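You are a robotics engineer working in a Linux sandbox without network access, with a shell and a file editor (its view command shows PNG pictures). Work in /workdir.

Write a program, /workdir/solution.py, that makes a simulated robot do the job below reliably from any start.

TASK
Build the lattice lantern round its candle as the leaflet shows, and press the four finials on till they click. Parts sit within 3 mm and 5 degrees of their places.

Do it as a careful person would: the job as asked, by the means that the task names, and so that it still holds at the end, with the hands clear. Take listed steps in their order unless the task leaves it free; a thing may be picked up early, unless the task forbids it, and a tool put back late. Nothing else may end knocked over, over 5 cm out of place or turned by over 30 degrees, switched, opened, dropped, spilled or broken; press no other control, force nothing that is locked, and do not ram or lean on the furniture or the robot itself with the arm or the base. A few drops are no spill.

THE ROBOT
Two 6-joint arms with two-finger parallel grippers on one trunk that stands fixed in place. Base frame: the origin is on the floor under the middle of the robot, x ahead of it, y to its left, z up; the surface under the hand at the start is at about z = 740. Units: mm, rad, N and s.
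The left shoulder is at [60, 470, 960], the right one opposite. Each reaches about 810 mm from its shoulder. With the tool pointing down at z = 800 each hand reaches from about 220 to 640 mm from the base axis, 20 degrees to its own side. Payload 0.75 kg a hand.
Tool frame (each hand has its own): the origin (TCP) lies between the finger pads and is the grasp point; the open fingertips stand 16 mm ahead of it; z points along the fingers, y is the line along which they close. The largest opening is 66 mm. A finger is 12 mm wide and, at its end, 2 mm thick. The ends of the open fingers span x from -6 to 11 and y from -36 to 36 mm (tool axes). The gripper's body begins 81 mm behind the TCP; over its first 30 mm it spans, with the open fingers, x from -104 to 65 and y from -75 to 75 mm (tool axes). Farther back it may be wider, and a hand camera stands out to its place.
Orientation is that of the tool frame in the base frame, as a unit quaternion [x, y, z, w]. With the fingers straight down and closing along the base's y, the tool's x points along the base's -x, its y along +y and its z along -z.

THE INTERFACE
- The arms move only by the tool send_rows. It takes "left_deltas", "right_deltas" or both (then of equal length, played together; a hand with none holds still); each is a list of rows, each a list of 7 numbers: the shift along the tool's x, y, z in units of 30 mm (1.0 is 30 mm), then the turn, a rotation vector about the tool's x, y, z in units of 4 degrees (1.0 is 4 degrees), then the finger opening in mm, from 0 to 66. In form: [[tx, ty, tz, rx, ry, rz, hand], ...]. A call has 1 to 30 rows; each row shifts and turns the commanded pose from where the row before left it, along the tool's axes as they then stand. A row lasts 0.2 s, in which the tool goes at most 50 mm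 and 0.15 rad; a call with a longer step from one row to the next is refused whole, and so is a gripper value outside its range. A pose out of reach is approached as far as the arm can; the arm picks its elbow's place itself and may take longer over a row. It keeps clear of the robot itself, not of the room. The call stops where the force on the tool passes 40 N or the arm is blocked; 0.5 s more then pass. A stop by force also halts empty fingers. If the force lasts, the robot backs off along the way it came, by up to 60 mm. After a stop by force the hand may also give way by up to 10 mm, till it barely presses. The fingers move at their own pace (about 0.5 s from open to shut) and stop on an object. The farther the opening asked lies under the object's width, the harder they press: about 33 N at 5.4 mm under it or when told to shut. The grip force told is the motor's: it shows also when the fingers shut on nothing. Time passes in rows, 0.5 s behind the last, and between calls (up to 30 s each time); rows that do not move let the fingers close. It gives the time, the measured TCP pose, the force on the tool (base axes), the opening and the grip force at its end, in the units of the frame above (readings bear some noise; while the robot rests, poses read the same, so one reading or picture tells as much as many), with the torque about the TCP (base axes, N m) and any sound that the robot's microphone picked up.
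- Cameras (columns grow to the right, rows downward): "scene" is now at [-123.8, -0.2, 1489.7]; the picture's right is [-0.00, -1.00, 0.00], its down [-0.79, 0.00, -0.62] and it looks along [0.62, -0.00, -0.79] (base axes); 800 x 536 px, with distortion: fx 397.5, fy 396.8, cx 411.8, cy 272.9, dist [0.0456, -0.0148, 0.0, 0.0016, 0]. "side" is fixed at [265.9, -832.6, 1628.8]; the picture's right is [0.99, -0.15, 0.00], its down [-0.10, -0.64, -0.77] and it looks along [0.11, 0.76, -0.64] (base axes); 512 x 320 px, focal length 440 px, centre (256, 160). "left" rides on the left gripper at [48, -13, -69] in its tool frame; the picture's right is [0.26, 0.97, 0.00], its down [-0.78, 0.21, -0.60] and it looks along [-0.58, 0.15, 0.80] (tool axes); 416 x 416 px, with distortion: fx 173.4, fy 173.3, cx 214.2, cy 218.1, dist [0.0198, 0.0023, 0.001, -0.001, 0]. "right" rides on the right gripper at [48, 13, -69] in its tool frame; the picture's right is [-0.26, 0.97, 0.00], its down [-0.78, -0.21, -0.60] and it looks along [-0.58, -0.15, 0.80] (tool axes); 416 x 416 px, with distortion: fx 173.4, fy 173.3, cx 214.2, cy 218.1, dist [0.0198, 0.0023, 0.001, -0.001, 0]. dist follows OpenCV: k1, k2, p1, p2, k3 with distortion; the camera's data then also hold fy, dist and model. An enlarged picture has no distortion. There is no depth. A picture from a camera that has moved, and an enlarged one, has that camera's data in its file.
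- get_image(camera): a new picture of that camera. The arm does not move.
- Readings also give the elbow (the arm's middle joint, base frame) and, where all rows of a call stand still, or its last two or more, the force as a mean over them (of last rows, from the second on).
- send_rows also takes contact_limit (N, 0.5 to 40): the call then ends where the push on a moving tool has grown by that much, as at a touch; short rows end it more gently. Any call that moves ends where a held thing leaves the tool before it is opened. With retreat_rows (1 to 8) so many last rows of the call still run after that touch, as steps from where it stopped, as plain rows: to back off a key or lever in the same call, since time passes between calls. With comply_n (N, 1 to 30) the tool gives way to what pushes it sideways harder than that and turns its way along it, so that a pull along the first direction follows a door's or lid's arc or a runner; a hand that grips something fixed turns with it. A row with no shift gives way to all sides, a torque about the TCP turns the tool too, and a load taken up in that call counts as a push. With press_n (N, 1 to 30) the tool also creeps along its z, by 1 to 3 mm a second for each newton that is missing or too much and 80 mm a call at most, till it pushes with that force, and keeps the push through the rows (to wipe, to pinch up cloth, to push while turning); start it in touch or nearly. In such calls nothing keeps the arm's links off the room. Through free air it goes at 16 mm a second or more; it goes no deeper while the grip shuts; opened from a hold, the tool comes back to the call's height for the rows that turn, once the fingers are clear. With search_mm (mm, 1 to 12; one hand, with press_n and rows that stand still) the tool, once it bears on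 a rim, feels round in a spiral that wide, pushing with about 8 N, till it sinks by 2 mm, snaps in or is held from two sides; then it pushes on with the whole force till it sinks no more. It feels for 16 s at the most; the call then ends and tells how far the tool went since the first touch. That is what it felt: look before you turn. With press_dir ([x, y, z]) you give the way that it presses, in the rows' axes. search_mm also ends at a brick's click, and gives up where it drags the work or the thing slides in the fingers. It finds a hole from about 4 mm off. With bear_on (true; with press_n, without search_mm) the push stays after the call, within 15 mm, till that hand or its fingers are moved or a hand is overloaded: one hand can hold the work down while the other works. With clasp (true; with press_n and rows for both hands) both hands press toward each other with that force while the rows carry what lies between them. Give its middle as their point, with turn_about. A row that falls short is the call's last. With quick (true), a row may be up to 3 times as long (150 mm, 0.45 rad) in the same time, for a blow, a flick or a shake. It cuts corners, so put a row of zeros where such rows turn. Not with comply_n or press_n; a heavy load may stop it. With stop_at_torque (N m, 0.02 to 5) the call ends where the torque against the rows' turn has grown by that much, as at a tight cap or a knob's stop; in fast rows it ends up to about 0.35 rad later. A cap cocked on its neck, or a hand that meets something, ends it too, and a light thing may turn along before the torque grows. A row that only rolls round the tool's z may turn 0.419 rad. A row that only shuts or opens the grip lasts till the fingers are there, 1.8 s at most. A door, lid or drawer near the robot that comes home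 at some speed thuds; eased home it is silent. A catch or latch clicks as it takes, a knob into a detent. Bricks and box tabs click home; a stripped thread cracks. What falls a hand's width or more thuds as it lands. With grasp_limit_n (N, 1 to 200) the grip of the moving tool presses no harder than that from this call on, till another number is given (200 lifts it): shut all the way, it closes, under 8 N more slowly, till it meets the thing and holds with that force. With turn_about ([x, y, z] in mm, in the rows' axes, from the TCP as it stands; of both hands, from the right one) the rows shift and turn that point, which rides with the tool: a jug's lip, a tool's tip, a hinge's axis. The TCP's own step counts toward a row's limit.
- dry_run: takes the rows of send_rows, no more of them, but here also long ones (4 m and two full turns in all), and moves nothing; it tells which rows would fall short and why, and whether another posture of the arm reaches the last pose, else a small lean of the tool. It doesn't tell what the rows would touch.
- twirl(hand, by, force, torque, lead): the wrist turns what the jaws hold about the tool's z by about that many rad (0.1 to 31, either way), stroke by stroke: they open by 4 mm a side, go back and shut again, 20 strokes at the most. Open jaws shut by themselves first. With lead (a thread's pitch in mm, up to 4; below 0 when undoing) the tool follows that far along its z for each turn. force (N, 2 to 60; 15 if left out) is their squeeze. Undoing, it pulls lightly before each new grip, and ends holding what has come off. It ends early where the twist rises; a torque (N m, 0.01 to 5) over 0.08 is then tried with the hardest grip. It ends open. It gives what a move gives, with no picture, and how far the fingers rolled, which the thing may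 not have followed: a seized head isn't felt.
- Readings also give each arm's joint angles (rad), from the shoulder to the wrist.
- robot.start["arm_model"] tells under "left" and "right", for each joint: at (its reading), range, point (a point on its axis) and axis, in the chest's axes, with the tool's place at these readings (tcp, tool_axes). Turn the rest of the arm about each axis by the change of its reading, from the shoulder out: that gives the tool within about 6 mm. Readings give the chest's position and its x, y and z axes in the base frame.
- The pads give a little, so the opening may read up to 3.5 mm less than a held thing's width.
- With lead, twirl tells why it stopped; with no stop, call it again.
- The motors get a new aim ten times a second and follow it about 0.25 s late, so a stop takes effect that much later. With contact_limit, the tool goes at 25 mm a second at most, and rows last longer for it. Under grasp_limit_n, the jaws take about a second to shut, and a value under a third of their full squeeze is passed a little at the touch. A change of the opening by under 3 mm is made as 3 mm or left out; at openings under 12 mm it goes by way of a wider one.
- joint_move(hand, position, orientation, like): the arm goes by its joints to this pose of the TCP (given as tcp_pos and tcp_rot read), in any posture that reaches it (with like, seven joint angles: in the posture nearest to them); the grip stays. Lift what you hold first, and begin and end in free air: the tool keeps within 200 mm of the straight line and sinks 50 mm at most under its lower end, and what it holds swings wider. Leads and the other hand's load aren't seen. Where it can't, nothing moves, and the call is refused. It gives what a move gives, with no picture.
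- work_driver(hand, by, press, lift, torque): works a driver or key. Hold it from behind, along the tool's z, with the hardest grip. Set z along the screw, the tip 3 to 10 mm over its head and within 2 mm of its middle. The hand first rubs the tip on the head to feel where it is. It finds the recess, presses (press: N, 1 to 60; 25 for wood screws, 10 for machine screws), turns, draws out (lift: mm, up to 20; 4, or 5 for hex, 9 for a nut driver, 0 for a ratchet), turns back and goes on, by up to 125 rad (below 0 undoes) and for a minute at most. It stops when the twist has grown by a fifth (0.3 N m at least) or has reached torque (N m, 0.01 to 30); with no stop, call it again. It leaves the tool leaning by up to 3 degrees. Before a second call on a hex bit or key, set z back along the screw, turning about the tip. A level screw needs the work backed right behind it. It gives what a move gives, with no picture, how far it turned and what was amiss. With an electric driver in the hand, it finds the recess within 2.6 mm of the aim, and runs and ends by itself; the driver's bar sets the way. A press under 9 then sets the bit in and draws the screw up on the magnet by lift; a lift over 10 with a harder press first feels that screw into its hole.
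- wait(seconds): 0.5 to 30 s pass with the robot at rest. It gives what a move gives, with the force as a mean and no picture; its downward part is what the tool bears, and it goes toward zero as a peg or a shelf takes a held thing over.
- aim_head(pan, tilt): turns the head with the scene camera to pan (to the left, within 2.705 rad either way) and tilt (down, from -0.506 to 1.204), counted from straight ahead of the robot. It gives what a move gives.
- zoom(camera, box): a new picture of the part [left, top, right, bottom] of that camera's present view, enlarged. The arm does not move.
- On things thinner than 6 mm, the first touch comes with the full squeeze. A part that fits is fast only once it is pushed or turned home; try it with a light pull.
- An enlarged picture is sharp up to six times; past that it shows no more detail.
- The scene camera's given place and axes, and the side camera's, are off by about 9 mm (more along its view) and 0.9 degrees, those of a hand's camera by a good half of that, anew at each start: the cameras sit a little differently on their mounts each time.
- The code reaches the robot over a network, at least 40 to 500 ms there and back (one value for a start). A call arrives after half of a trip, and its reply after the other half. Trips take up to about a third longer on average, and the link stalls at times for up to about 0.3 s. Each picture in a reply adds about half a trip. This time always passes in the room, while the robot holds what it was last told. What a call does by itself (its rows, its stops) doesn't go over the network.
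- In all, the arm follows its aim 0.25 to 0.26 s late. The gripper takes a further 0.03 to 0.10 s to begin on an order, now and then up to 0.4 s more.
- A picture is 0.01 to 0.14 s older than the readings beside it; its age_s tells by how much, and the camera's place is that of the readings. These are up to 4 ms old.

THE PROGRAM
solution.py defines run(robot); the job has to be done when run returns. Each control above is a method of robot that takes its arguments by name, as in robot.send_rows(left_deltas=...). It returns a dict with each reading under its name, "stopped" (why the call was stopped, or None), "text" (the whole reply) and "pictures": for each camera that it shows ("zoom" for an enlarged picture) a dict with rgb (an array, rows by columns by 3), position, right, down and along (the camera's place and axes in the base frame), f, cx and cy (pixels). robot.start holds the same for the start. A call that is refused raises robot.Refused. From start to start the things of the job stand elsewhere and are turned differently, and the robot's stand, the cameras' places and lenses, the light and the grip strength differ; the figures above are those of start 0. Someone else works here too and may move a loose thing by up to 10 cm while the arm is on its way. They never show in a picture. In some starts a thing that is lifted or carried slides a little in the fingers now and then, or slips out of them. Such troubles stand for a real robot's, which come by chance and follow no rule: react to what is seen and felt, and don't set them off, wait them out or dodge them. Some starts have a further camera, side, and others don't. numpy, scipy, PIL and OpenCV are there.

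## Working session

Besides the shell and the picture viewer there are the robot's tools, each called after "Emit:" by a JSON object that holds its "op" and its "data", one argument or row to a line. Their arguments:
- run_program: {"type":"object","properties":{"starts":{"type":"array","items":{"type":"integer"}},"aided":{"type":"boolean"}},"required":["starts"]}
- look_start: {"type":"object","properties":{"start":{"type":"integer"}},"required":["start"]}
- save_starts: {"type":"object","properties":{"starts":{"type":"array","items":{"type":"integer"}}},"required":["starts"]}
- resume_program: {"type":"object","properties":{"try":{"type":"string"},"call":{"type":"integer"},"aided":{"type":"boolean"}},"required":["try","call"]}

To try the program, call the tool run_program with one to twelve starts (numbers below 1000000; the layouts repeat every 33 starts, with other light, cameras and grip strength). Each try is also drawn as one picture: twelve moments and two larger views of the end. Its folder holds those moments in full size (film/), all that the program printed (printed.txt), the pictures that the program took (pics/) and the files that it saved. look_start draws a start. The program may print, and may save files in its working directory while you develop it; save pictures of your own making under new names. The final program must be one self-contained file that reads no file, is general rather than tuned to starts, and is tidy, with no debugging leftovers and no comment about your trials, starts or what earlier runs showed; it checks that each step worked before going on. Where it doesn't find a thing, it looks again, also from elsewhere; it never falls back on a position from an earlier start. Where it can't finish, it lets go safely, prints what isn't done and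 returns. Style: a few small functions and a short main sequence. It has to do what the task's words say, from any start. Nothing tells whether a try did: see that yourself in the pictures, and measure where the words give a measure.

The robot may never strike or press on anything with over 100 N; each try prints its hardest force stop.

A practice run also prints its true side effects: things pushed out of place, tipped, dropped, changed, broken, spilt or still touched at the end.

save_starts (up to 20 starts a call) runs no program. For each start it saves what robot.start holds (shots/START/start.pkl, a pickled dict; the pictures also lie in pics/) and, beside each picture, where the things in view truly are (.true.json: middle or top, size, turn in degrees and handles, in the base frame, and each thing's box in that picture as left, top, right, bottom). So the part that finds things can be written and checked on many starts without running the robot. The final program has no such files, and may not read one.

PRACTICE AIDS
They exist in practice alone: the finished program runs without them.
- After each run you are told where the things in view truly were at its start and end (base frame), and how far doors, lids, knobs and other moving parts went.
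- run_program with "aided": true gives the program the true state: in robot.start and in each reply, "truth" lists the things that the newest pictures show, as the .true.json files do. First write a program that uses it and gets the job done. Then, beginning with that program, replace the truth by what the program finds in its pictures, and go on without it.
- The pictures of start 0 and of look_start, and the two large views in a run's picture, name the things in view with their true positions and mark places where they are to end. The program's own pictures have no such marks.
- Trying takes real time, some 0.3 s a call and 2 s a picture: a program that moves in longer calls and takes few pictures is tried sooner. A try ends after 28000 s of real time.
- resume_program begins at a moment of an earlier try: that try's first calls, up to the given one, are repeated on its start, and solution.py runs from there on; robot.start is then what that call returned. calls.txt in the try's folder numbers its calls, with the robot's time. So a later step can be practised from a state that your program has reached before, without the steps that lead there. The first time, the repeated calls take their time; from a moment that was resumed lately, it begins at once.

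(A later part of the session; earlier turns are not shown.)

```bash
cd /workdir; cat src/40_search.py src/45_bench.py
```

```text
# ---------------------------------------------------------------- searching the table

# Middle and width of each colour's redness, yellowness and lightness, against the table top.
COLOURS = {"walnut": ((0.185, 0.13, -0.95), (0.06, 0.08, 0.55)),
           "cherry": ((0.22, 0.15, -0.25), (0.05, 0.06, 0.30)),
           "maple": ((0.16, 0.23, -0.40), (0.055, 0.075, 0.60)),
           "pine": ((0.135, 0.32, -0.50), (0.05, 0.07, 0.75)),
           "brass": ((0.14, 0.62, -0.60), (0.13, 0.42, 0.95)),
           "flame": ((0.20, 0.38, -0.50), (0.08, 0.15, 0.40)),
           "wax": ((0.02, 0.05, -0.05), (0.06, 0.10, 0.55)),
           "table": ((-0.01, 0.0, -0.10), (0.06, 0.07, 0.60))}
CELL = 3.0
GRID = np.stack(np.meshgrid(np.arange(220, 790, CELL), np.arange(-540, 570, CELL), [0.0], indexing="ij"), -1)[:, :, 0]


def sample(view, image, points):
    pixels = np.float32(view.project(points).reshape(-1, 2))
    values = [cv2.remap(image, chunk[None], None, cv2.INTER_LINEAR)[0]
              for chunk in np.array_split(pixels, len(pixels) // 30000 + 1)]
    return np.concatenate(values).reshape(np.shape(points)[:-1] + image.shape[2:])


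def silhouettes(view, placed, grown=0.0):
    mask = np.zeros(view.image.shape[:2], np.uint8)
    for shape, where in placed:
        for hull in shape.hulls:
            cv2.fillConvexPoly(mask, cv2.convexHull(np.int32(np.rint(view.project(apply(where, hull))))), 1)
    return cv2.distanceTransform(1 - mask, cv2.DIST_L2, 3) <= grown


def table_white(view):
    seen = sample(view, view.image, GRID.reshape(-1, 3) + [0, 0, TABLE])
    grey = seen[np.ptp(seen, axis=1) < 0.2 * seen.max(1)]
    return np.median(grey[grey[:, 1] > 0.6 * np.percentile(grey[:, 1], 90)], 0)


def colour_map(view, colour):
    """How well each pixel fits a colour."""
    red, green, blue = np.log((view.image + 8) / (table_white(view) + 8)).transpose(2, 0, 1)
    mean, width = np.float32(COLOURS[colour])
    shade = 1 - 0.6 * np.minimum(green, 0)
    misfit = np.square((np.dstack([(red - green) / shade, (green - blue) / shade, green]) - mean) / width)
    return np.float32(np.exp(-0.5 * np.square(misfit).sum(2)))


def edge_maps(view):
    """How strong an edge lies near each pixel, for eight directions of its course."""
    dx, dy = (cv2.Sobel(view.image, -1, k, 1 - k) / 8 for k in (1, 0))
    xx, xy, yy = (dx * dx).sum(2), (dx * dy).sum(2), (dy * dy).sum(2)
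    light = cv2.blur(view.image.mean(2), (7, 7)) + 40
    maps = []
    for angle in np.arange(8) * np.pi / 8:
        c, s = float(np.cos(angle)), float(np.sin(angle))
        along = np.maximum(c * c * xx + 2 * c * s * xy + s * s * yy, 0)
        strength = np.maximum(np.sqrt(abs(xx + yy - along)) - np.sqrt(along), 0) / light
        maps.append(cv2.blur(cv2.dilate(strength / (strength + 0.05), np.ones((3, 3))), (3, 3)))
    return maps


def likeness(view, body, known):
    """How well the colours of a body show at its spots, and not round about it."""
    spots = [(colour, apply(where, spot)) for shape, where in body for colour, spot in shape.spots]
    if not spots:
        return 1.0
    maps = {colour: colour_map(view, colour) for colour in dict(spots)}
    free = ~silhouettes(view, known, 1)
    scale = view.focal / np.linalg.norm(spots[0][1] - view.pose[:3, 3])
    around = silhouettes(view, body, 9 * scale) & ~silhouettes(view, body, 3 * scale) & free
    inside = np.mean([sample(view, maps[colour], spot) for colour, spot in spots])
    return inside * (1 - maps[spots[0][0]][around].sum() / (around.sum() + 1))


def likely_places(view, body, rests, known, cells):
    """Where on the table a body may be, likeliest first; for each place its likeliest resting poses."""
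    explained = silhouettes(view, known, 1)
    colours = {colour: np.where(explained, np.float32(0.3), colour_map(view, colour))
               for colour in {colour for shape, _ in body for colour, _ in shape.spots}}
    edges = [np.where(explained, np.float32(0.3), strength) for strength in edge_maps(view)]
    scores = np.zeros((len(rests), len(cells)))
    for rest, score in zip(rests, scores):
        spots = [(colours[name], apply(rest @ where, spot)) for shape, where in body for name, spot in shape.spots]
        left, missing = np.arange(len(cells)), np.zeros(len(cells))
        for fits, spot in spots:
            if len(left):
                missing[left] += (1 - sample(view, fits, cells[left] + spot)) / len(spots)
                left = left[missing[left] < 0.48]
        if len(left):
            middle = cells[left[missing[left].argmin()]]
            placed = [(shape, shift(*middle) @ rest @ where) for shape, where in body]
            points, tangents = map(np.vstack, zip(*[edges_in_sight(view.pose[:3, 3], *part, placed)
                                                    for part in placed]))
            course = view.project(points + tangents) - view.project(points)
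            bins = np.rint(np.arctan2(course[:, 1], course[:, 0]) * 8 / np.pi).astype(int) % 8
            picked = np.unique(np.linspace(0, len(points) - 1, 70).astype(int))
            score[left] = (1 - missing[left]) * np.mean(
                [sample(view, edges[bins[i]], cells[left] + points[i] - middle) for i in picked], 0)
    best = scores.max(0)
    while best.max() > 0.18:
        distance = np.linalg.norm(cells - cells[best.argmax()], axis=1)
        near = np.flatnonzero(distance < 8)
        yield [shift(*cells[near[scores[k, near].argmax()]]) @ rests[k]
               for k in np.argsort(-scores[:, near].max(1))[:6] if scores[k, near].max() > 0]
        best[distance < 17] = 0


# ---------------------------------------------------------------- what is on the bench

class Trouble(Exception):
    """A step did not work out."""


def resting(count, span, *attitudes):
    """Poses on the table at the origin: each attitude at so many headings."""
    return [shift(z=TABLE) @ turn("z", span * k / count) @ attitude
            for attitude in attitudes or [np.eye(4)] for k in range(count)]


def lying(radius, length):
    return shift(z=radius) @ turn("y", QUARTER) @ shift(z=-length / 2)


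UPRIGHT = resting(1, 0)
FALLEN_POST = [lying(10, 130) @ roll for roll in SQUARE]
# How the parts may lie on the table: as they are laid out, and after a fall.
RESTS = {CROWN: [resting(18, QUARTER, shift(z=6))],
         GRILLE: [resting(12, QUARTER)],
         SOCKET: [UPRIGHT],
         CANDLE: [UPRIGHT, resting(24, 4 * QUARTER, lying(18.5, 50))],
         FINIAL: [resting(24, 4 * QUARTER, lying(9, 25)), UPRIGHT],
         POST: [resting(48, 4 * QUARTER, *FALLEN_POST)],
         PANE: [resting(48, 4 * QUARTER, lying(2.5, 129) @ SQUARE[1])]}
PUT_DOWN = {GRILLE: UPRIGHT, SOCKET: UPRIGHT, CANDLE: UPRIGHT, CROWN: resting(3, QUARTER),
            FINIAL: UPRIGHT + resting(8, 4 * QUARTER, lying(9, 25))}
ON_TABLE, PROPPED = spread(3, 3, 1, 0.6, 0.6, 5), spread(3, 3, 4, 3, 3, 3)  # the crown lies on laths
FOUND = 0.42  # the share of a thing's edges that has to show


def corners_of(placed):
    return np.vstack([apply(where, hull) for shape, where in placed for hull in shape.hulls])


def middle_of(placed):
    corners = corners_of(placed)
    return (corners.min(0) + corners.max(0)) / 2


def moved(move, placed):
    return [(shape, move @ where) for shape, where in placed]


class Thing:
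    def __init__(self, shape, where, state="loose"):
        self.shape, self.pose, self.state = shape, where, state  # fixed, racked, loose, held, put or built
        self.clicked = False


class Bench:
    """The things on the table, in the frame of the head camera, levelled to the table top."""

    def __init__(self, robot):
        self.robot, self.things, self.cells = robot, [], GRID.reshape(-1, 3)
        robot.aim_head(pan=0.0, tilt=0.9)
        self.wide = View(robot.get_image(camera="scene")["pictures"]["scene"])

    def all(self, *kinds):
        """The things that have one of these shapes or states."""
        return [thing for thing in self.things if thing.shape in kinds or thing.state in kinds]

    def placed(self, *left_out):
        return [(thing.shape, thing.pose) for thing in self.things
                if thing not in left_out and thing.state not in ("held", *left_out)]

    def free_seats(self, shape):
        built = [thing.pose for thing in self.all(shape) if thing.state == "built"]
        return [seat for seat in self.base.pose @ np.array(SEATS[shape])
                if all(apart(seat, where)[0] > 20 for where in built)]

    def shows(self, points, *left_out):
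        """Which of these points no thing hides from the head camera."""
        return ~np.any([shape.hides(apply(inv(where), self.wide.pose[:3, 3]), apply(inv(where), points))
                        for shape, where in self.placed(*left_out)], 0)

    def view(self, points, margin=10):
        """The head camera's picture of these points."""
        pixels = self.wide.project(points)
        size = np.array(self.wide.image.shape[1::-1])
        half = size * np.clip(((np.ptp(pixels, axis=0) / 2 + margin) / size).max(), 1 / 12, 1 / 2)
        middle = np.clip((pixels.min(0) + pixels.max(0)) / 2, half, size - half)
        box = [int(v) for v in (*(middle - half), *(middle + half))]
        view = View(self.robot.zoom(camera="scene", box=box)["pictures"]["zoom"])
        view.pose = self.wide.pose
        return view

    def overview(self):
        return self.view(self.cells + [0, 0, TABLE], 4)

    def search(self, eye, overview, body, rests, sigma, known):
        """The pose of a body that an overview shows and a closer picture by the same eye bears out, or None."""
        for poses in itertools.islice(likely_places(overview, body, rests, known, self.cells), 4):
            view = eye.view(corners_of(moved(poses[0], body)))
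            pivot = pose(middle_of(moved(poses[0], body)), overview.pose[:3, :3] if sigma[2] > 9 else np.eye(3))
            fits = [(*match([view], moved(where, body), pivot, sigma, known), where) for where in poses]
            move, quality, _, where = max(fits, key=lambda fit: fit[1])
            colours = likeness(view, moved(move @ where, body), known)
            trace("search", body[0][0].name, (move @ where)[:3, 3], quality, colours)
            if quality > FOUND and colours > 0.58:
                return move @ where
        return None

    def level(self, overview, standing):
        """Corrects the camera's height and tilt so that these things stand flat on the table."""
        places = np.array([thing.pose[:3, 3] for thing in standing])
        middle = self.wide.pose[:3, 3]
        weight, pull = inv(np.diag([15.0, DEG, DEG]) ** 2), np.zeros(3)
        for thing, place in zip(standing, places):
            x, y, _ = place - middle
            effect = np.array([[1, y, -x], [0, 1, 0], [0, 0, 1]])
            trust = effect.T @ np.diag([0.7, 0.2 * DEG, 0.2 * DEG] ** np.array(-2.0))
            weight += trust @ effect
            pull += trust @ [TABLE - place[2], thing.pose[1, 2], -thing.pose[0, 2]]
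        move = pose(middle) @ from_twist(np.r_[0, 0, np.linalg.solve(weight, pull), 0]) @ pose(-middle)
        self.wide.pose = overview.pose = move @ self.wide.pose
        for thing in self.things:
            thing.pose = move @ thing.pose

    def find_fixtures(self):
        """Finds the racks with their parts, the base, the table's edges and the leaflet."""
        overview, standing = self.overview(), []
        racks = [(rack, [(part, slot) for slot in slots], UPRIGHT) for part, (rack, slots) in RACKS.items()]
        for shape, parts, rests in [*racks, (BASE, [], resting(18, QUARTER))]:
            where = self.search(self, overview, [(shape, np.eye(4)), *parts], rests, spread(3, 3, 15, 1, 1, 2),
                                self.placed())
            if where is None:
                raise Trouble(f"the {shape.name} was not found")
            standing.append(Thing(shape, where, "fixed" if parts else "built"))
            self.things += [standing[-1]] + [Thing(part, where @ slot, "racked") for part, slot in parts]
            self.level(overview, standing)
        self.base = standing[-1]
        self.find_edges(overview)
        self.find_leaflet()

    def find_edges(self, overview):
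        """The table's near and side edges, from the bare top in front of the racks."""
        bare = sample(overview, colour_map(overview, "table"), GRID + [0, 0, TABLE]) > 0.5
        x, y = GRID[:, 0, 0], GRID[0, :, 1]
        racks = np.array([rack.pose[:2, 3] for rack in self.all(POST_RACK, PANE_RACK)])
        between = (y > racks[:, 1].min()) & (y < racks[:, 1].max())
        rows = np.flatnonzero((bare[:, between].mean(1) < 0.3) & (x < racks[:, 0].min() - 30))
        front = x[rows.max() + 1] if len(rows) else x[0]
        off = bare[(x > front) & (x < front + 200)].mean(0) < 0.12
        right = np.max(y, where=off & (y < racks[:, 1].min() - 90), initial=y[0])
        left = np.min(y, where=off & (y > racks[:, 1].max() + 90), initial=y[-1])
        trace("edges", front - racks[:, 0].min(), right, left)
        self.low, self.high = np.array([front, right]), np.array([racks[:, 0].max() + 300, left])
        self.cells = self.cells[((self.cells[:, :2] > self.low - 9) & (self.cells[:, :2] < self.high + 30)).all(1)]

    def find_leaflet(self):
        behind = self.cells[self.cells[:, 0] > self.high[0] - 80]
        view = self.view(np.vstack([behind + [0, 0, TABLE], behind + [80, 0, TABLE + 310]]))
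        rests = [shift(z=TABLE) @ turn("z", angle * DEG - QUARTER) @ turn("x", 75 * DEG) for angle in range(-12, 13, 3)]
        for poses in likely_places(view, [(LEAFLET, np.eye(4))], rests, self.placed(), behind):
            self.leaflet = poses[0]
            trace("leaflet", self.leaflet[:2, 3] - self.all(POST_RACK)[0].pose[:2, 3], heading(self.leaflet) / DEG + 90)
            return
        raise Trouble("the leaflet was not found")

    def refit(self, things, sigma, view=None):
        """The move that lays these things onto a picture, by default a close one; None if they are not there."""
        body, known = [(thing.shape, thing.pose) for thing in things], self.placed(*things)
        close = view is None
        view = view or self.view(corners_of(body))
        move, quality, _ = match([view], body, pose(middle_of(body)), sigma, known)
        if close or quality < 0.5: trace("refit", close, things[0].shape.name, quality, to_twist(inv(pose(middle_of(body))) @ move @ pose(middle_of(body))) / spread(1, 1, 1, 1, 1, 1))
        if close: snap("refit", view, moved(move, body), known)
        return move if quality > FOUND else None

    def follow_lantern(self, overview):
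        """Measures where the lantern stands, and searches for it if it has been moved."""
        built, sigma = self.all("built"), spread(3, 3, 0.3, 0.1, 0.1, 3)
        move = self.refit(built, sigma)
        if move is None:
            body = [(thing.shape.unpainted(), inv(self.base.pose) @ thing.pose) for thing in built]
            rests = resting(20, QUARTER, turn("z", heading(self.base.pose) - QUARTER / 2))
            where = self.search(self, overview, body, rests, sigma, self.placed("built", "put", "loose"))
            if where is None:
                raise Trouble("the lantern was not found")
            move = where @ inv(self.base.pose)
        for thing in built + [thing for thing in self.all("put") if self.seats(thing)]:
            thing.pose = move @ thing.pose

    def seats(self, thing):
        """Whether a part sits upright at one of the free seats."""
        return thing.pose[2, 2] > np.cos(4 * DEG) and any(
            apart(seat, thing.pose)[0] < 2.6 for seat in self.free_seats(thing.shape))

    def survey(self):
        """Checks where everything is, and searches for what is gone or has not been seen yet."""
        overview = self.overview()
        self.follow_lantern(overview)
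        for thing in self.all("put", "loose", "racked"):
            if self.shows(apply(thing.pose, thing.shape.points), thing).mean() > 0.3 or thing.state == "put":
                self.check(thing, overview)
        self.search_missing(self, overview)

    def check(self, thing, overview):
        """Follows a thing that has shifted, counts one as built that sits right, and forgets one that is gone."""
        if thing.state != "put":
            move = self.refit([thing], ON_TABLE, overview)
            if move is not None and apart(thing.pose, move @ thing.pose)[0] < 3:
                return
        seated = self.seats(thing)
        move = self.refit([thing], spread(0.7, 0.7, 3, 1.5, 1.5, 1.5) if seated else PROPPED if thing.shape is CROWN else ON_TABLE)
        if move is None:
            self.things.remove(thing)
            return
        before, thing.pose, thing.state = thing.pose, move @ thing.pose, "loose"
        if seated and self.seats(thing) and (thing.clicked or thing.shape is not FINIAL):
            thing.pose, thing.state = before, "built"

    def search_missing(self, eye, overview, cover=()):
        for shape, choices in RESTS.items():
            for rests in choices:
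                while len(self.all(shape)) < len(SEATS[shape]):
                    where = self.search(eye, overview, [(shape, np.eye(4))], rests,
                                        PROPPED if shape is CROWN else ON_TABLE, [*self.placed(), *cover])
                    if where is None:
                        break
                    self.things.append(Thing(shape, where))
```

```bash
cd /workdir; cat src/50_arm.py src/60_room.py
```

```text
# ---------------------------------------------------------------- an arm

UPPER_ARM, FOREARM, HAND = np.array([59.55, 0, 300]), 300.0, 199.8
LOWEST = np.array([-2.0, -1.7, 0.52, -2.6, 0.15, -2.95])  # the joint ranges in which the arm moves well
HIGHEST = np.array([2.0, 1.19, 2.9, 2.6, 2.1, 2.95])
LEVERS = np.array([550, 550, 400, 250, 300, 100])  # about how far a joint moves a held part, per rad
PLAY = np.array([5, 13, 6.5, 3, 2, 5]) * 1e-3  # about how far friction leaves a joint behind its aim
SCATTER = np.array([1, 2, 4, 2.3, 4, 2.3]) * 1e-3  # how closely a joint comes to rest there
STIFFNESS = np.array([110, 330, 330, 55, 105, 25]) * 1e3  # N mm per rad


def hand_spheres(opening, sign):
    """Spheres (x, y, z, radius) that cover the hand, in its own frame."""
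    spheres = []
    for z, side in itertools.product((15, 12, 8, 3, -4, -12, -21, -31, -41, -50), (-1, 1)):
        radius = min(1 + 0.165 * (16 - z), 8.5)
        half = min(5 + 0.33 * (16 - z), 22) - radius
        spheres += [(1 + x, side * (opening / 2 + 0.085 * (16 - z) + radius), z, radius) for x in (-half, 0, half)]
    spheres += [(x, y, -68, 14) for x in (-9, 9) for y in range(-56, 57, 14)]
    spheres += [(x, y, z, 20) for x in (-8, 8) for y in (-18, 18) for z in (-92, -115)]
    spheres += [(x, y, -104, 21) for x in (-45, -68, -86) for y in (-7, 7)]
    spheres += [(49, 13 * sign, -68, 14), (30, 13 * sign, -68, 8)]
    return np.array(spheres + [(0, 0, z, 34) for z in (-145, -170, -200)])


class Arm:
    """Kinematics with what has been learnt of this arm's errors, and moves that allow for its friction."""

    def __init__(self, robot, side):
        self.robot, self.side, self.sign = robot, side, -1 if side == "left" else 1
        self.shoulder = np.array([60.0, -470.0 * self.sign, 960.0])
        self.errors = np.zeros(15)  # of the joints' zeros, the shoulder's place and the camera's mount
        self.read(robot.start)
        self.lens = View(robot.start["pictures"][side])
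        self.mount = inv(self.nominal(self.q)) @ self.lens.pose
        self.opening = min(self.width, 66.0)
        self.play, self.clicked = PLAY.copy(), False
        self.lose_aim()

    def links(self, q):
        q = np.moveaxis(q * [self.sign, 1, 1, self.sign, 1, self.sign], -1, 0)
        elbow = pose(self.shoulder) @ turn("z", q[0]) @ turn("y", q[1]) @ pose(UPPER_ARM) @ turn("y", q[2])
        wrist = elbow @ shift(z=FOREARM) @ turn("z", q[3]) @ turn("y", q[4]) @ turn("z", q[5])
        return elbow, wrist @ shift(z=HAND)

    def nominal(self, q):
        return self.links(q)[1]

    def tool(self, q=None, errors=None):
        errors = self.errors if errors is None else errors
        return pose(errors[6:9]) @ self.nominal((self.q if q is None else q) + errors[:6])

    def camera(self, q=None, errors=None):
        return self.tool(q, errors) @ self.mount @ from_twist((self.errors if errors is None else errors)[9:])

    def joints_for(self, tool):
        """The joint readings that give a tool pose, or an array of them; a stretched elbow if out of reach."""
        wrist = tool[..., :3, 3] - HAND * tool[..., :3, 2] - self.shoulder - self.errors[6:9]
        x, y, z = np.moveaxis(wrist, -1, 0)
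        length, crook = np.linalg.norm(UPPER_ARM), np.arctan2(UPPER_ARM[0], UPPER_ARM[2])
        bend = np.arccos(np.clip((x * x + y * y + z * z - length ** 2 - FOREARM ** 2) / (2 * length * FOREARM), -1, 1))
        waist = np.arctan2(y, x)
        lift = np.arctan2(np.hypot(x, y), z) - np.arctan2(FOREARM * np.sin(bend), length + FOREARM * np.cos(bend))
        m = turn("y", -lift - bend) @ turn("z", -waist) @ tool
        q = np.stack([waist, lift - crook, bend + crook, np.arctan2(m[..., 1, 2], m[..., 0, 2]),
                      np.arccos(np.clip(m[..., 2, 2], -1, 1)), np.arctan2(m[..., 2, 1], -m[..., 2, 0])], -1)
        return q * [self.sign, 1, 1, self.sign, 1, self.sign] - self.errors[:6]

    def read(self, reply):
        """Takes in a reply; the coarse joint readings are refined by the tool's."""
        q = np.delete(np.array(reply[self.side + "_joint angles"], float), 2)
        told = pose(reply[self.side + "_tcp_pos"], Rotation.from_quat(reply[self.side + "_tcp_rot"]).as_matrix())
        back, noise = inv(self.nominal(q)), np.array([0.1] * 3 + [1e-3] * 3)
        rates = np.array([to_twist(back @ m) for m in self.nominal(q + 1e-5 * np.eye(6))]).T / 1e-5 / noise[:, None]
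        self.q = q + np.linalg.solve(rates.T @ rates + np.eye(6) / 6e-4 ** 2,
                                     rates.T @ (to_twist(back @ told) / noise))
        self.width, self.reply = reply[self.side + "_grip_width"], reply

    def send(self, aims):
        """One row for each aim."""
        poses = self.nominal(np.vstack([self.aim, *aims]))
        units = np.array([30.0] * 3 + [4 * DEG] * 3)
        rows = [[*map(float, to_twist(step) / units), float(self.opening)] for step in inv(poses[:-1]) @ poses[1:]]
        for first in range(0, len(rows), 30):
            self.read(self.robot.send_rows(**{self.side + "_deltas": rows[first:first + 30]}))
            heard = self.reply["text"].partition("heard:")[2].partition("\n")[0]
            self.clicked |= "snap" in heard or "click" in heard
            trace("HEARD", heard) if heard else None
            if self.reply["stopped"]:
                self.lose_aim()
                raise Trouble(self.reply["stopped"])
        self.aim = np.array(aims[-1])

    def lose_aim(self):
        self.aim = self.q.copy()
        self.doubt = np.array([np.diag([8e-3, 0.2 * play]) ** 2 for play in PLAY])

    def follow(self, path, speed=30.0, free=True):
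        """Runs smoothly from where the arm is through these joint poses, at up to so many mm a row.

        Each joint is led by its play. In free air, what the joints did improves the estimate of it."""
        path = np.vstack([self.q, path])
        steps = np.array([apart(a, b) for a, b in zip(self.nominal(path[:-1]), self.nominal(path[1:]))])
        length = np.r_[0, np.cumsum(np.maximum(steps[:, 0] / speed, steps[:, 1] / min(0.11, speed / 200)) + 1e-9)]
        calls = int(length[-1] / 17) + 1
        rows = int(length[-1] * 1.57 / calls) + 4 if calls == 1 else 30
        eased = (np.arange(calls)[:, None] + np.sin(np.arange(1, rows + 1) / rows * QUARTER) ** 2).ravel() / calls
        wanted = np.array([np.interp(eased * length[-1], length, q) for q in path.T]).T
        travel = np.ptp(path, axis=0)
        ways = np.sign(np.diff(np.vstack([path[0], wanted]), axis=0)) * np.minimum(travel / SCATTER, 1)
        leads = itertools.accumulate(ways * self.play, lambda a, b: 0.4 * a + 0.6 * b, initial=self.aim - self.q)
        self.send(wanted + list(leads)[1:])
        trace("   FORCE", self.reply[self.side + "_force"]) if free and np.linalg.norm(self.reply[self.side + "_force"]) > 6 else None
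        if free:
            self.learn_play(ways[-1], travel)

    def learn_play(self, way, travel):
        """A Kalman filter on each moved joint's aim and play."""
        for j in np.flatnonzero((abs(way) == 1) | (PLAY < 1.7 * SCATTER)):
            self.doubt[j] += np.diag([0.02 * travel[j] + 4e-4, 0.01 * PLAY[j]]) ** 2
            surprise, effect = self.q[j] - self.aim[j] + way[j] * self.play[j], np.array([1, -way[j]])
            gain = self.doubt[j] @ effect / (effect @ self.doubt[j] @ effect + SCATTER[j] ** 2)
            self.doubt[j] -= np.outer(gain, effect @ self.doubt[j])
            self.aim[j] += gain[0] * surprise
            self.play[j] = np.clip(self.play[j] + gain[1] * surprise, 0.3 * PLAY[j], 2.5 * PLAY[j])

    def line(self, tool, speed=15.0, free=True):
        """Moves the tool straight to a pose."""
        start = self.tool()
        twist = to_twist(inv(start) @ tool)
        count = int(np.linalg.norm(twist[:3]) / 5 + np.linalg.norm(twist[3:]) / 0.05) + 1
        path = self.joints_for(np.array([start @ from_twist(twist * (k + 1) / count) for k in range(count)]))
        if path[:, 2].min() < 0.35 or abs(np.diff(np.vstack([self.q, path]), axis=0)).max() > 0.5:
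            raise Trouble("a pose is out of reach")
        self.follow(path, speed, free)

    def settle(self, tool, tip=(0, 0, 0), within=(0.8, 0.8, 1.5)):
        """Corrects the pose until a point that rides with the tool is where it should be."""
        for attempt in range(6):
            miss = apply(self.tool(), tip) - apply(tool, tip)
            trace("   settle", miss)
            if (abs(miss) < within).all():
                return
            if attempt and np.linalg.norm(miss) > 7:
                raise Trouble(f"the {self.side} hand is held back")
            self.line(tool, 5.0)

    def press(self, tool, tip, force):
        """Aims each joint so far past a tool pose that a point pushes straight down with this force."""
        q = self.joints_for(tool)
        heights = apply(self.nominal(q + 1e-5 * np.eye(7, 6)), [tip])[:, 0, 2]
        lead = force * (heights[6] - heights[:6]) / 1e-5 / STIFFNESS
        aim = q + lead + self.play * np.tanh(3 * lead / self.play)
        self.send([*np.linspace(self.aim, aim, 6)[1:], aim])

    def grip(self, opening):
        self.opening = float(np.clip(opening, 0, 66))
        self.send([self.aim] * 3)

    def let_go(self, opening):
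        """Takes the load off the joints first, so that the hand does not jump."""
        self.send([*np.linspace(self.aim, self.q, 4)[1:], self.q])
        self.grip(opening)

    def view(self, points=None, margin=8):
        """The hand camera's picture of these points, or of all that it sees."""
        self.lens.pose, size = self.camera(), np.array(self.lens.image.shape[1::-1])
        pixels = np.clip([[0, 0], size] if points is None else self.lens.project(points), 8, size - 8)
        half = np.clip(np.ptp(pixels, axis=0).max() / 2 + margin, size[0] / 12, size[0] / 2)
        middle = np.clip((pixels.min(0) + pixels.max(0)) / 2, half, size - half)
        box = [int(v) for v in (*(middle - half), *(middle + half))]
        view = View(self.robot.zoom(camera=self.side, box=box)["pictures"]["zoom"])
        view.pose = self.lens.pose
        return view

    def fingers(self):
        return hand_shape(self.width), self.tool()

    def spheres(self, q, opening):
        """Centres and radii of spheres that cover hand and forearm, for an array of joint poses."""
        elbow, tool = (pose(self.errors[6:9]) @ link for link in self.links(q + self.errors[:6]))
        hand = hand_spheres(opening, self.sign)
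        forearm = apply(elbow, [(0, 0, z) for z in range(60, 280, 40)])
        return np.concatenate([apply(tool, hand[:, :3]), forearm], -2), np.r_[hand[:, 3], [38] * 6]


# ---------------------------------------------------------------- moving about without touching

def obstacles(bench, *left_out):
    """The things, with the table, the robot's deck, the leaflet behind and what stands on the next table."""
    room = (Shape().block(2000, TABLE - 100, TABLE).block((200, 700), TABLE, 845)
            .block((600, 300), TABLE, TABLE + 45, (600, bench.high[1] + 335)))
    return [*bench.placed(*left_out), (room, np.eye(4)), (LEAFLET, bench.leaflet @ shift(z=5))]


def clearance(centres, radii, placed):
    """For each set of spheres, its distance from the nearest thing, up to 30 mm."""
    gaps = np.full(centres.shape[:-1], 30.0)
    for shape, where in placed:
        corners = corners_of([(shape, where)])
        near = ((centres > corners.min(0) - 68) & (centres < corners.max(0) + 68)).all(-1)
        gaps[near] = np.minimum(gaps[near], shape.distance(apply(inv(where), centres[near]))
                                - np.broadcast_to(radii, gaps.shape)[near])
    return gaps.min(-1)


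def slack(q):
    """How far joint poses are inside the ranges."""
    return np.minimum(q - LOWEST, HIGHEST - q).min(-1)


def route(arm, goal, placed, load=None):
    """Joint poses from the arm's to the goal that keep it and its load, (shape, pose in the hand), clear."""
    def gaps_along(path):
        centres, radii = arm.spheres(path, max(arm.width, 1))
        gaps = clearance(centres, radii, placed)
        if load:
            points = np.vstack([load[0].points[::3], *load[0].hulls])
            gaps = np.minimum(gaps, clearance(apply(arm.tool(path) @ load[1], points), 0, placed))
        return gaps

    ends = np.array([arm.q, goal])
    allowed = np.minimum(gaps_along(ends), 20) - 1
    options = [np.array([[0, -a, c, 0, -c / 2, 0], [0, -b, c, 0, -c / 2, 0]]) for a, b, c in itertools.product(
        (0, 0.1, 0.2, 0.35, 0.5), (0, 0.1, 0.2, 0.35, 0.5), (0, 0.25, 0.5))]
    best = (-np.inf, None)
    for raised in sorted(options, key=lambda option: abs(option).sum()):
        vias = np.vstack([arm.q, np.maximum(ends + raised, np.minimum(LOWEST, ends)), goal])
        path = np.vstack([np.linspace(a, b, int((abs(b - a) * LEVERS).max() / 10) + 2)[1:]
                          for a, b in zip(vias, vias[1:])])
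        from_ends = (abs(path[:, None] - ends) * LEVERS).max(2)
        spare = (gaps_along(path) - np.minimum((allowed + 0.2 * from_ends).min(1), 19)).min()
        if spare > best[0]:
            best = (spare, path)
        if spare >= 0:
            break
    if best[0] < -6:
        raise Trouble("there is no clear way")
    return best[1]


def travel(arm, tool, placed, load=None):
    arm.follow(route(arm, arm.joints_for(tool), placed, load), 25 if load else 35)


def parked(arm):
    return shift(240, -540 * arm.sign, 1080) @ turn("y", np.pi)


def park(arm, bench):
    travel(arm, parked(arm), obstacles(bench))


def clear_the_view(arm):
    """Folds the arm aside before anything is known about the table: up first, then round."""
    goal = arm.joints_for(parked(arm))
    above = np.r_[arm.q[0], goal[1:]]
    arm.follow(np.vstack([np.linspace(arm.q, above, 20), np.linspace(above, goal, 20)]))


# ---------------------------------------------------------------- learning an arm's errors

PRIOR = np.r_[[0.035] * 6, 15, 15, 6, 3, 3, 3, [0.5 * DEG] * 3]


def camera_rates(arm, q):
    back = inv(arm.camera(q))
    return np.array([to_twist(back @ arm.camera(q, arm.errors + step)) for step in np.diag(PRIOR) * 1e-3]).T * 1e3


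def lookouts(arm, bench, targets, distance, count=500):
    """Joint poses in which the hand camera sees one of the targets, well clear of everything."""
    rng = np.random.default_rng(1)
    tools = (turn("z", rng.uniform(-np.pi, np.pi, count)) @ turn("y", np.pi - rng.uniform(0, 1.0, count))
             @ turn("z", rng.uniform(-np.pi, np.pi, count)))
    tools[:, :3, 3] = np.array(targets)[rng.integers(len(targets), size=count)] - apply(tools, [(-25, 0, distance)])[:, 0]
    q = arm.joints_for(tools)
    q = q[(slack(q) > 0.05) & (abs(q[:, 3]) < 1.5)]
    return q[clearance(*arm.spheres(q, 66), obstacles(bench)) > 29]


def fit_errors(arm, looks, expected):
    """Fits the arm's errors to (joints, camera pose, weight) looks; gives their information and each misfit."""
    for _ in range(3):
        known, pull, misfits = np.eye(15), (expected - arm.errors) / PRIOR, []
        for q, seen, weight in looks:
            rate, miss = camera_rates(arm, q), to_twist(inv(arm.camera(q)) @ seen)
            known += rate.T @ weight @ rate
            pull += rate.T @ weight @ miss
            misfits.append(miss @ weight @ miss)
        arm.errors = arm.errors + PRIOR * np.linalg.solve(known, pull)
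    return known, misfits


def calibrate(arm, bench):
    """Looks at the racks and the base from several sides, and fits the arm's errors to what it saw."""
    marks = bench.placed("loose")
    targets = [middle_of([mark]) for mark in marks if mark[0] in (BASE, POST_RACK, PANE_RACK)]
    options = list(lookouts(arm, bench, targets, 210, 1200))[:120]
    rates = [camera_rates(arm, q) for q in options]
    floor, expected = np.diag(spread(0.4, 0.4, 0.4, 0.12, 0.12, 0.12) ** 2), arm.errors
    known, looks = np.eye(15), []
    for _ in range(20):
        gains = [np.linalg.slogdet(known + r.T @ inv(floor) @ r)[1] - abs(q - arm.q).sum() / 2
                 for q, r in zip(options, rates)]
        goal, _ = options.pop(np.argmax(gains)), rates.pop(np.argmax(gains))
        travel(arm, arm.tool(goal), obstacles(bench))
        view, rate = arm.view(), camera_rates(arm, arm.q)
        sigma = np.sqrt(np.diag(rate @ inv(known) @ rate.T + 4 * floor))
        cover = [arm.fingers(), *bench.placed("fixed", "racked", "built")]
        move, quality, information = max((match([view], marks, view.pose, sigma * scale, cover) for scale in (1, 2)),
                                         key=lambda fit: fit[1])
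        trace("calib", arm.q, quality, to_twist(inv(view.pose) @ move @ view.pose) / spread(1, 1, 1, 1, 1, 1))
        if quality > 0.53:
            looks.append((arm.q, inv(move) @ view.pose, inv(inv(information + np.diag(sigma ** -2)) + floor)))
            known, misfits = fit_errors(arm, looks, expected)
            while len(looks) > 3 and max(misfits) > 40:
                trace("   outlier", np.array(misfits))
                del looks[np.argmax(misfits)]
                known, misfits = fit_errors(arm, looks, expected)
        if len(looks) == 7:
            trace("errors", arm.errors / PRIOR, np.array(misfits))
            return
    raise Trouble(f"the {arm.side} hand's camera could not be matched to the table")
```

```bash
cd /workdir; cat src/65_plan.py src/70_handle.py
```

```text
# ---------------------------------------------------------------- choosing hand, grip and place

def pinches(spots, yaws, tilts, beyond=5.0):
    """Tool poses in a part's frame whose fingertips reach so far beyond a spot on it."""
    return np.array([yaw @ pose(spot) @ turn("y", np.pi - tilt * DEG) @ shift(z=beyond - 16)
                     for yaw in yaws for spot in spots for tilt in tilts])


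class Handling:
    """How a part is held: the turns that leave it the same, its grips, its width between the fingers,
    their room to either side, and how deep it goes into its place."""

    def __init__(self, twins, grips, width, room, depth, best_tilt=10):
        self.twins, self.grips, self.width, self.opening, self.depth = twins, grips, width, width + 2 * room, depth
        self.costs = ((np.arccos(-grips[:, 2, 2]) / DEG - best_tilt) / 45) ** 2


HANDLING = {
    BASE: Handling(SQUARE, np.vstack([pinches([(0, 0, 22.7 + 5 * np.sin(tilt * DEG))], ROUND[:6], [tilt], 0)
                                      for tilt in range(0, 61, 10)]), 58, 4, 0),
    SOCKET: Handling(ROUND, pinches([(0, 0, 15)], ROUND[:1], range(0, 61, 10)), 48, 8, 6),
    CANDLE: Handling(ROUND, pinches([(0, 0, 37)], ROUND[:1], range(0, 71, 10)), 37, 9, 19),
    POST: Handling(SQUARE[:1], pinches([(0, 0, 112)], SQUARE, range(0, 61, 5)), 20, 7, 15),
    PANE: Handling(SQUARE[::2], pinches([(x, 0, 124) for x in (-24, -12, 0, 12, 24)], SQUARE[:1], range(0, 71, 7)),
                   5, 7, 130),
    CROWN: Handling(SQUARE, pinches([(x, y, 8) for x in (-15, 0, 15) for y in (-53, 53)], SQUARE[:1],
                                    range(0, 51, 10), 4.0), 34, 8, 25),
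    GRILLE: Handling(SQUARE, pinches([(0, 0, 28)], ROUND[:6], range(0, 61, 10)), 20, 8, 6),
    FINIAL: Handling(ROUND, np.vstack([pinches([(0, 0, 10)], ROUND[:1], range(20, 141, 10), 3.0),
                                       pinches([(0, 0, 10)], ROUND[:1], range(80, 141, 15), 3.0) @ SQUARE[2]]),
                     18, 7, 11, 50)}
STAND_OFF = 40.0
LIFT = 42.0
REGRASP = 2.0  # the cost of putting a part down and taking it anew


def grip_costs(arms, how, where, rise, *groups):
    """For each arm, twin and grip on a part at this pose: what it costs to get there, to back off and
    to rise from there, and then what each group of obstacles adds."""
    tools = where @ how.twins[:, None] @ how.grips
    tools = np.array([tools, tools @ shift(z=-15), tools @ shift(z=-STAND_OFF),
                      shift(z=min(rise, 20)) @ tools, shift(z=rise) @ tools])
    costs = np.zeros((1 + len(groups), len(arms), *tools.shape[1:3]))
    for k, arm in enumerate(arms):
        q = arm.joints_for(tools)
        spare = slack(q).min(0)
        able = (spare > 0) & (np.ptp(q, axis=0).max(-1) < 1.0)
        costs[0, k] = np.where(able, 12 * np.maximum(0.45 - spare, 0) ** 2 + how.costs / 2, np.inf)
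        if groups and able.any():
            spheres = arm.spheres(q[:, able], how.opening)
            for cost, placed in zip(costs[1:, k], groups):
                gap = clearance(*spheres, placed).min(0)
                cost[able] = np.where(gap > 1, (np.maximum(9 - gap, 0) / 7) ** 2, np.inf)
    return costs


class Move:
    """The cheapest way to take a thing and to put it at a goal with one grip."""

    def __init__(self, arms, thing, how, goal, taking, putting):
        costs = taking.min(1) + putting.min(1)
        a, g = np.unravel_index(costs.argmin(), costs.shape)
        first, last = how.twins[taking[a, :, g].argmin()], how.twins[putting[a, :, g].argmin()]
        self.arm, self.thing, self.how, self.cost = arms[a], thing, how, costs[a, g]
        self.grip, self.goal = first @ how.grips[g], goal @ last @ inv(first)


def spare_places(bench, shape, keep_free):
    """Where a part can be put down: in its rack, or on the bare table near the robot."""
    if shape in RACKS:
        rack, slots = RACKS[shape]
        return [bench.all(rack)[0].pose @ slot @ twist for slot in slots for twist in SQUARE[:4 if shape is POST else 1]]
    radius = np.linalg.norm(corners_of([(shape, np.eye(4))])[:, :2], axis=1).max()
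    cells = GRID[::5, ::5].reshape(-1, 3) + [0, 0, TABLE + 8]
    cells = cells[((cells[:, :2] > bench.low + radius + 20) & (cells[:, :2] < bench.high - radius - 20)).all(1)]
    gaps = np.min([other.distance(apply(inv(where), cells)) for other, where in [*bench.placed(), *keep_free]], 0)
    reach = np.hypot(cells[:, 0] - 60, abs(cells[:, 1]) - 470)
    merit = np.where((gaps > radius + 15) & bench.shows(cells),
                     np.minimum(gaps - radius, 55) - abs(reach - 420) / 6, -np.inf)
    places = []
    while merit.max() > -np.inf and len(places) < 5:
        places.append(shift(*cells[merit.argmax(), :2]))
        merit[np.linalg.norm(cells - cells[merit.argmax()], axis=1) < 70] = -np.inf
    return [place @ rest for place in places for rest in PUT_DOWN[shape]]


def awkward_move(bench, arms, finial, places):
    """Fetches a finial that lies too far off for the usual grips, with the best of many skewed ones."""
    rng, count, placed = np.random.default_rng(0), 20000, obstacles(bench, finial)
    lean, skew, tilt = rng.uniform((-15, -33, 45), (15, 33, 135), (count, 3)).T * DEG
    grips = turn("z", lean) @ turn("x", skew) @ turn("y", tilt) @ shift(z=-14) @ SQUARE[2 * rng.integers(2, size=count)]
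    grips[:, 2, 3] += rng.uniform(6, 15, count)
    costs = grip_costs(arms, Handling(ROUND[:1], grips, 18, 6, 0, 90), finial.pose, LIFT, placed).sum(0)
    best = np.argsort(costs.min((0, 1)))[:40]
    how = Handling(ROUND[:1], grips[best], 18, 6, 0, 90)
    return min((Move(arms, finial, how, place, costs[..., best], grip_costs(arms, how, place, LIFT, placed).sum(0))
                for place in places), key=lambda move: move.cost)


def next_move(bench, arms, parts, seats, keep_free=()):
    """The first move of the cheapest order in which like parts get to their seats, directly or by way of
    a spare place. With something to keep free, it is the move to a spare place."""
    shape, places = parts[0].shape, [part.pose for part in parts] + seats
    how, starts, ends = HANDLING[shape], frozenset(range(len(parts))), frozenset(range(len(parts), len(places)))
    groups = [obstacles(bench, *parts)] + [[(shape, place)] for place in places]
    places += spare_places(bench, shape, keep_free)

    @functools.lru_cache(None)
    def costs_at(k):
        return grip_costs(arms, how, places[k], how.depth + 12 if k in ends else LIFT, *groups)

    @functools.lru_cache(None)
    def among(k, others):
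        taken = any(np.linalg.norm((places[k] - places[i])[:3, 3]) < 15 for i in others)
        return costs_at(k)[[0, 1] + [2 + i for i in others]].sum(0) + (np.inf if taken else 0)

    @functools.lru_cache(None)
    def leg(i, j, others):
        return (among(i, others).min(1) + among(j, others).min(1)).min()

    @functools.lru_cache(None)
    def cheapest(filled):
        orders = []
        for i, j in itertools.product(filled & starts, ends - filled):
            others = filled - {i}
            ways = [(np.inf if keep_free else leg(i, j, others), j)]
            if ways[0][0] > REGRASP + 1:
                ways += [(leg(i, k, others) + min(leg(k, j, others), 20 if keep_free else np.inf) + REGRASP, k)
                         for k in range(len(groups) - 1, len(places))]
            cost, first = min(ways)
            orders.append((min(cost, 50 + len(filled & starts)) + cheapest(others | {j})[0], i, first))
        return min(orders, default=(0,))

    total, i, j = cheapest(starts)
    move = Move(arms, parts[i], how, places[j], among(i, starts - {i}), among(j, starts - {i}))
    trace("plan", shape.name, total, i, j - len(parts), move.cost, move.arm.side, np.arccos(-move.grip[2, 2]) / DEG)
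    if move.cost == np.inf and shape is FINIAL:
        move = awkward_move(bench, arms, parts[i], places[len(groups) - 1:])
    if move.cost == np.inf:
        raise Trouble(f"no hand can move the {shape.name}")
    return move


def slide_path(start, goal):
    angle, way = heading(goal @ inv(start)), goal[:3, 3] - start[:3, 3]
    return [pose(start[:3, 3] + share * way) @ turn("z", share * angle) @ pose(axes=start[:3, :3])
            for share in np.linspace(0, 1, 12)]


def gap_to_base(path, thing):
    points = apply(inv(np.array(path)), apply(thing.pose, thing.shape.points))
    return BASE.distance(points * [1, 1, 0] + [0, 0, 9]).min()


def in_the_way(bench, path):
    """The loose things that the base would touch on this path, or that no hand could get at beside the lantern."""
    return [thing for thing in bench.all("loose") if gap_to_base(path, thing) < 8
            or gap_to_base(path[-1:], thing) < {FINIAL: 50, GRILLE: 25}.get(thing.shape, 12)]


def choose_site(bench, arms):
    """The move that brings the base to where posts and panes are best put in, between the racks."""
    start, racks = bench.base.pose, bench.all(POST_RACK, PANE_RACK)
    middle = np.mean([rack.pose[1, 3] for rack in racks]) + 20
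    takings = {shape: [grip_costs(arms, HANDLING[shape], thing.pose, LIFT)[0] for thing in bench.all(shape)]
               for shape in RACKS}
    others = obstacles(bench, bench.base, "loose")
    taking, options = grip_costs(arms, HANDLING[BASE], start, 5, others).sum(0), []
    for x, y, angle in itertools.product((95, 115, 135), range(-40, 41, 20), np.arange(-30, 46, 15) * DEG):
        angle = (angle - heading(start) + QUARTER / 2) % QUARTER - QUARTER / 2
        site = pose((bench.low[0] + x, middle + y, start[2, 3]), turn("z", angle)[:3, :3] @ start[:3, :3])
        path = slide_path(start, site)
        if any(gap_to_base(path, rack) < 2 or gap_to_base([site], rack) < 8 for rack in racks):
            continue
        total = 0.7 * len(in_the_way(bench, path))
        for shape in RACKS:
            how = HANDLING[shape]
            puttings = [grip_costs(arms, how, site @ seat, how.depth + 12)[0] for seat in SEATS[shape]]
            costs = np.array([[min((a.min(1) + b.min(1)).min(), a.min() + b.min() + 2 * REGRASP, 50)
                               for b in puttings] for a in takings[shape]])
            total += costs[linear_sum_assignment(costs)].sum()
        options.append((total, site))
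    for total, site in sorted(options, key=lambda option: option[0]):
        both = taking + grip_costs(arms, HANDLING[BASE], site, 5, others).sum(0)
        if both.min() < np.inf:
            trace("site", total, site[:2, 3], heading(site) / DEG % 90, both.min())
            return Move(arms, bench.base, HANDLING[BASE], site, both, both)
    raise Trouble("the base cannot be brought within reach")


# ---------------------------------------------------------------- taking and putting

def sight(bench, arm, thing):
    """The pose of a thing as this arm reckons it, from its hand's camera."""
    body, known = [(thing.shape, thing.pose)], [arm.fingers(), *bench.placed(thing)]
    view = arm.view(corners_of(body), 15)
    move, quality, _ = match([view], body, pose(middle_of(body)), PROPPED if thing.shape is CROWN else ON_TABLE, known)
    trace("sight", thing.shape.name, quality, to_twist(inv(pose(middle_of(body))) @ move @ pose(middle_of(body))) / spread(1, 1, 1, 1, 1, 1))
    snap("sight", view, moved(move, body), known)
    if quality < 0.38:
        raise Trouble(f"the {thing.shape.name} is not where it was")
    return move @ thing.pose


def holds(move):
    return move.arm.opening == 0 and max(move.how.width - 4.5, 2) < move.arm.width < move.how.opening - 2


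def grasp(bench, move):
    """Closes the hand on a thing; gives the thing's pose in the hand."""
    arm, thing = move.arm, move.thing
    arm.grip(move.how.opening)
    travel(arm, thing.pose @ move.grip @ shift(z=-STAND_OFF), obstacles(bench))
    where = sight(bench, arm, thing)
    arm.line(where @ move.grip @ shift(z=-14))
    arm.line(where @ move.grip, 5)
    arm.settle(where @ move.grip)
    hold = inv(arm.tool()) @ where
    arm.grip(0)
    trace("grasp", arm.width, to_twist(hold @ move.grip) / spread(1, 1, 1, 1, 1, 1))
    if not holds(move):
        raise Trouble(f"the fingers did not close on the {thing.shape.name}")
    return shift(y=-(hold @ move.grip)[1, 3]) @ hold


def refine(view, body, pivot, sigma, wider, cover):
    """The move that lays a body onto the view: a small one, unless a larger one fits clearly better."""
    near, far = (match([view], body, pivot, doubt, cover) for doubt in (sigma, wider))
    move, quality, _ = far if far[1] > near[1] + 0.04 else near
    trace("   refine", body[0][0].name, near[1], far[1], to_twist(inv(pivot) @ move @ pivot) / spread(1, 1, 1, 1, 1, 1))
    if quality < 0.3:
        raise Trouble(f"the hand's camera has lost the {body[0][0].name}")
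    return move


class Load:
    """A part in a hand: its pose there, and the offset from the bench's frame to that arm's reckoning."""

    def __init__(self, bench, move):
        self.bench, self.arm, self.shape, self.goal = bench, move.arm, move.thing.shape, move.thing.pose
        self.hold, self.offset = grasp(bench, move), np.eye(4)
        self.foot = (0, 0, -15 if self.shape is POST else 0)

    def placed(self):
        return [(self.shape, self.arm.tool() @ self.hold)]

    def over(self, height, aside=(0, 0)):
        """The tool pose that puts the part so far over its goal."""
        return shift(*aside, height) @ self.offset @ self.goal @ inv(self.hold)

    def miss(self):
        now, goal = self.arm.tool() @ self.hold, self.offset @ self.goal
        return np.r_[apply(now, self.foot) - apply(goal, self.foot), to_twist(now @ inv(goal))[3:]]

    def look(self, seat=None):
        """Measures how the part lies in the hand and, against the thing that it goes into, the offset."""
        arm, tool = self.arm, self.arm.tool()
        view = arm.view(corners_of(self.placed() + [(self.shape, self.offset @ self.goal)] * bool(seat)), 40 if seat else 15)
        if seat:
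            others = moved(self.offset, self.bench.placed(*seat))
            self.offset = refine(view, moved(self.offset, [(thing.shape, thing.pose) for thing in seat]),
                                 self.offset @ self.goal, spread(1.5, 1.5, 1, 0.4, 0.4, 0.6), spread(5, 5, 1.5, 0.4, 0.4, 2),
                                 [arm.fingers(), *self.placed(), *others]) @ self.offset
        move = refine(view, self.placed(), tool @ shift(z=11), spread(0.7, 0.5, 0.7, 0.7, 2, 0.7), spread(4, 1, 4, 2, 8, 2),
                      [arm.fingers(), *moved(self.offset, self.bench.placed())])
        self.hold = inv(tool) @ move @ tool @ self.hold
        snap("look", view, self.placed() + moved(self.offset, [(thing.shape, thing.pose) for thing in seat or ()]), [arm.fingers()])

    def slip_in(self, depth, aside):
        """Lowers the part from over its goal; tells whether it went in."""
        start = self.over(depth + 3.5, aside)
        self.arm.line(start, 3)
        self.arm.settle(start, apply(self.hold, self.foot), (0.6, 0.6, 2))
        trace("over", self.miss() / spread(1, 1, 1, 1, 1, 1))
        for height in sorted({max(depth - way, 0) for way in (6, 20, 75, 130)}, reverse=True):
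            self.arm.line(self.over(height, aside), 2 if height > depth - 25 else 6, free=False)
            trace("down", height, self.miss() / spread(1, 1, 1, 1, 1, 1), self.arm.reply[self.arm.side + "_force"])
            if self.miss()[2] > height + (3.8 if height >= depth - 6 else 6):
                return False
        return True

    def press_home(self, seat):
        """Presses the part down, a finial until it clicks; tells whether it is seated."""
        for force in (8, 13, 18, 23, 28, 32) if self.shape is FINIAL else (4,):
            self.arm.press(self.over(0), apply(self.hold, self.foot), force)
            trace("pressed", force, self.miss() / spread(1, 1, 1, 1, 1, 1), self.arm.reply[self.arm.side + "_force"])
            if self.arm.clicked:
                return True
        self.look(seat)
        trace("seen", self.miss() / spread(1, 1, 1, 1, 1, 1))
        return self.shape is not FINIAL and self.miss()[2] < 2 and np.hypot(*self.miss()[3:5]) < 3 * DEG

    def insert(self, seat, depth):
        """Tries until the part has gone into its place, with a new look and a slightly other aim each time."""
        for attempt in range(16):
            self.look(seat)
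            aside = 0.25 * np.sqrt(max(attempt - 2, 0)) * np.array([np.cos(2.4 * attempt), np.sin(2.4 * attempt)])
            if self.slip_in(depth, aside) and self.press_home(seat):
                return
            self.arm.line(self.over(depth + 9), 5, free=False)
        raise Trouble(f"the {self.shape.name} does not go in")

    def bed(self):
        """The things that the part goes into at its goal, and how deep."""
        x, y, z = apply(inv(self.bench.base.pose), self.goal[:3, 3])
        if max(abs(x), abs(y)) < 75 and z > 15:
            return self.bench.all("built"), HANDLING[self.shape].depth
        if self.shape in RACKS and self.goal[2, 2] > 0.9:
            return self.bench.all(RACKS[self.shape][0]), 15 if self.shape is POST else 30
        return [], 0

    def put(self, goal):
        self.goal, self.offset = goal, np.eye(4)
        seat, depth = self.bed()
        travel(self.arm, self.over(depth + 14), obstacles(self.bench), (self.shape, self.hold))
        if seat:
            self.insert(seat, depth)
        else:
            self.look()
            self.arm.line(self.over(4), 4)
            self.arm.line(self.over(-0.5), 2, free=False)

    def put_back(self, origin):
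        """Returns the part to where it was, or at least lowers it until it rests on something."""
        try:
            self.put(origin)
        except Trouble:
            height = np.inf
            while self.arm.tool()[2, 3] < height - 3:
                height = self.arm.tool()[2, 3]
                self.arm.line(shift(z=-8) @ self.arm.tool(), 3, free=False)


def carry(bench, move):
    """Takes a part to its goal."""
    arm, thing, origin, load = move.arm, move.thing, move.thing.pose, Load(bench, move)
    thing.state, arm.clicked = "held", False
    try:
        arm.line(shift(z=max(LIFT, load.bed()[1] + 12)) @ arm.tool(), 6, free=False)
        load.look()
        load.put(move.goal)
    except Trouble as trouble:
        trace("TROUBLE", trouble, move.arm.width)
        if holds(move):
            load.put_back(origin)
        else:
            load.goal = min(origin, move.goal, key=lambda place: apart(place, arm.tool() @ load.hold)[0])
        raise
    finally:
        thing.pose, thing.state, thing.clicked = load.goal, "put", arm.clicked


def slide_base(bench, move):
    arm = move.arm
    hold = grasp(bench, move)
    path = np.array(slide_path(arm.tool() @ hold, move.goal))
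    arm.follow(arm.joints_for(shift(z=3) @ path @ inv(hold)), 10, free=False)
    arm.line(shift(z=-0.5) @ move.goal @ inv(hold), 3, free=False)
    bench.base.pose = move.goal


def perform(bench, move):
    """Makes a move and takes the hand away. Whether it worked, the next survey shows."""
    arm = move.arm
    try:
        (slide_base if move.thing is bench.base else carry)(bench, move)
    except Trouble as trouble:
        print(f"Moving the {move.thing.shape.name}: {trouble}.")
    arm.let_go(move.how.opening)
    with contextlib.suppress(Trouble):
        arm.line(arm.tool() @ shift(z=-STAND_OFF), 10, free=False)
    park(arm, bench)
```

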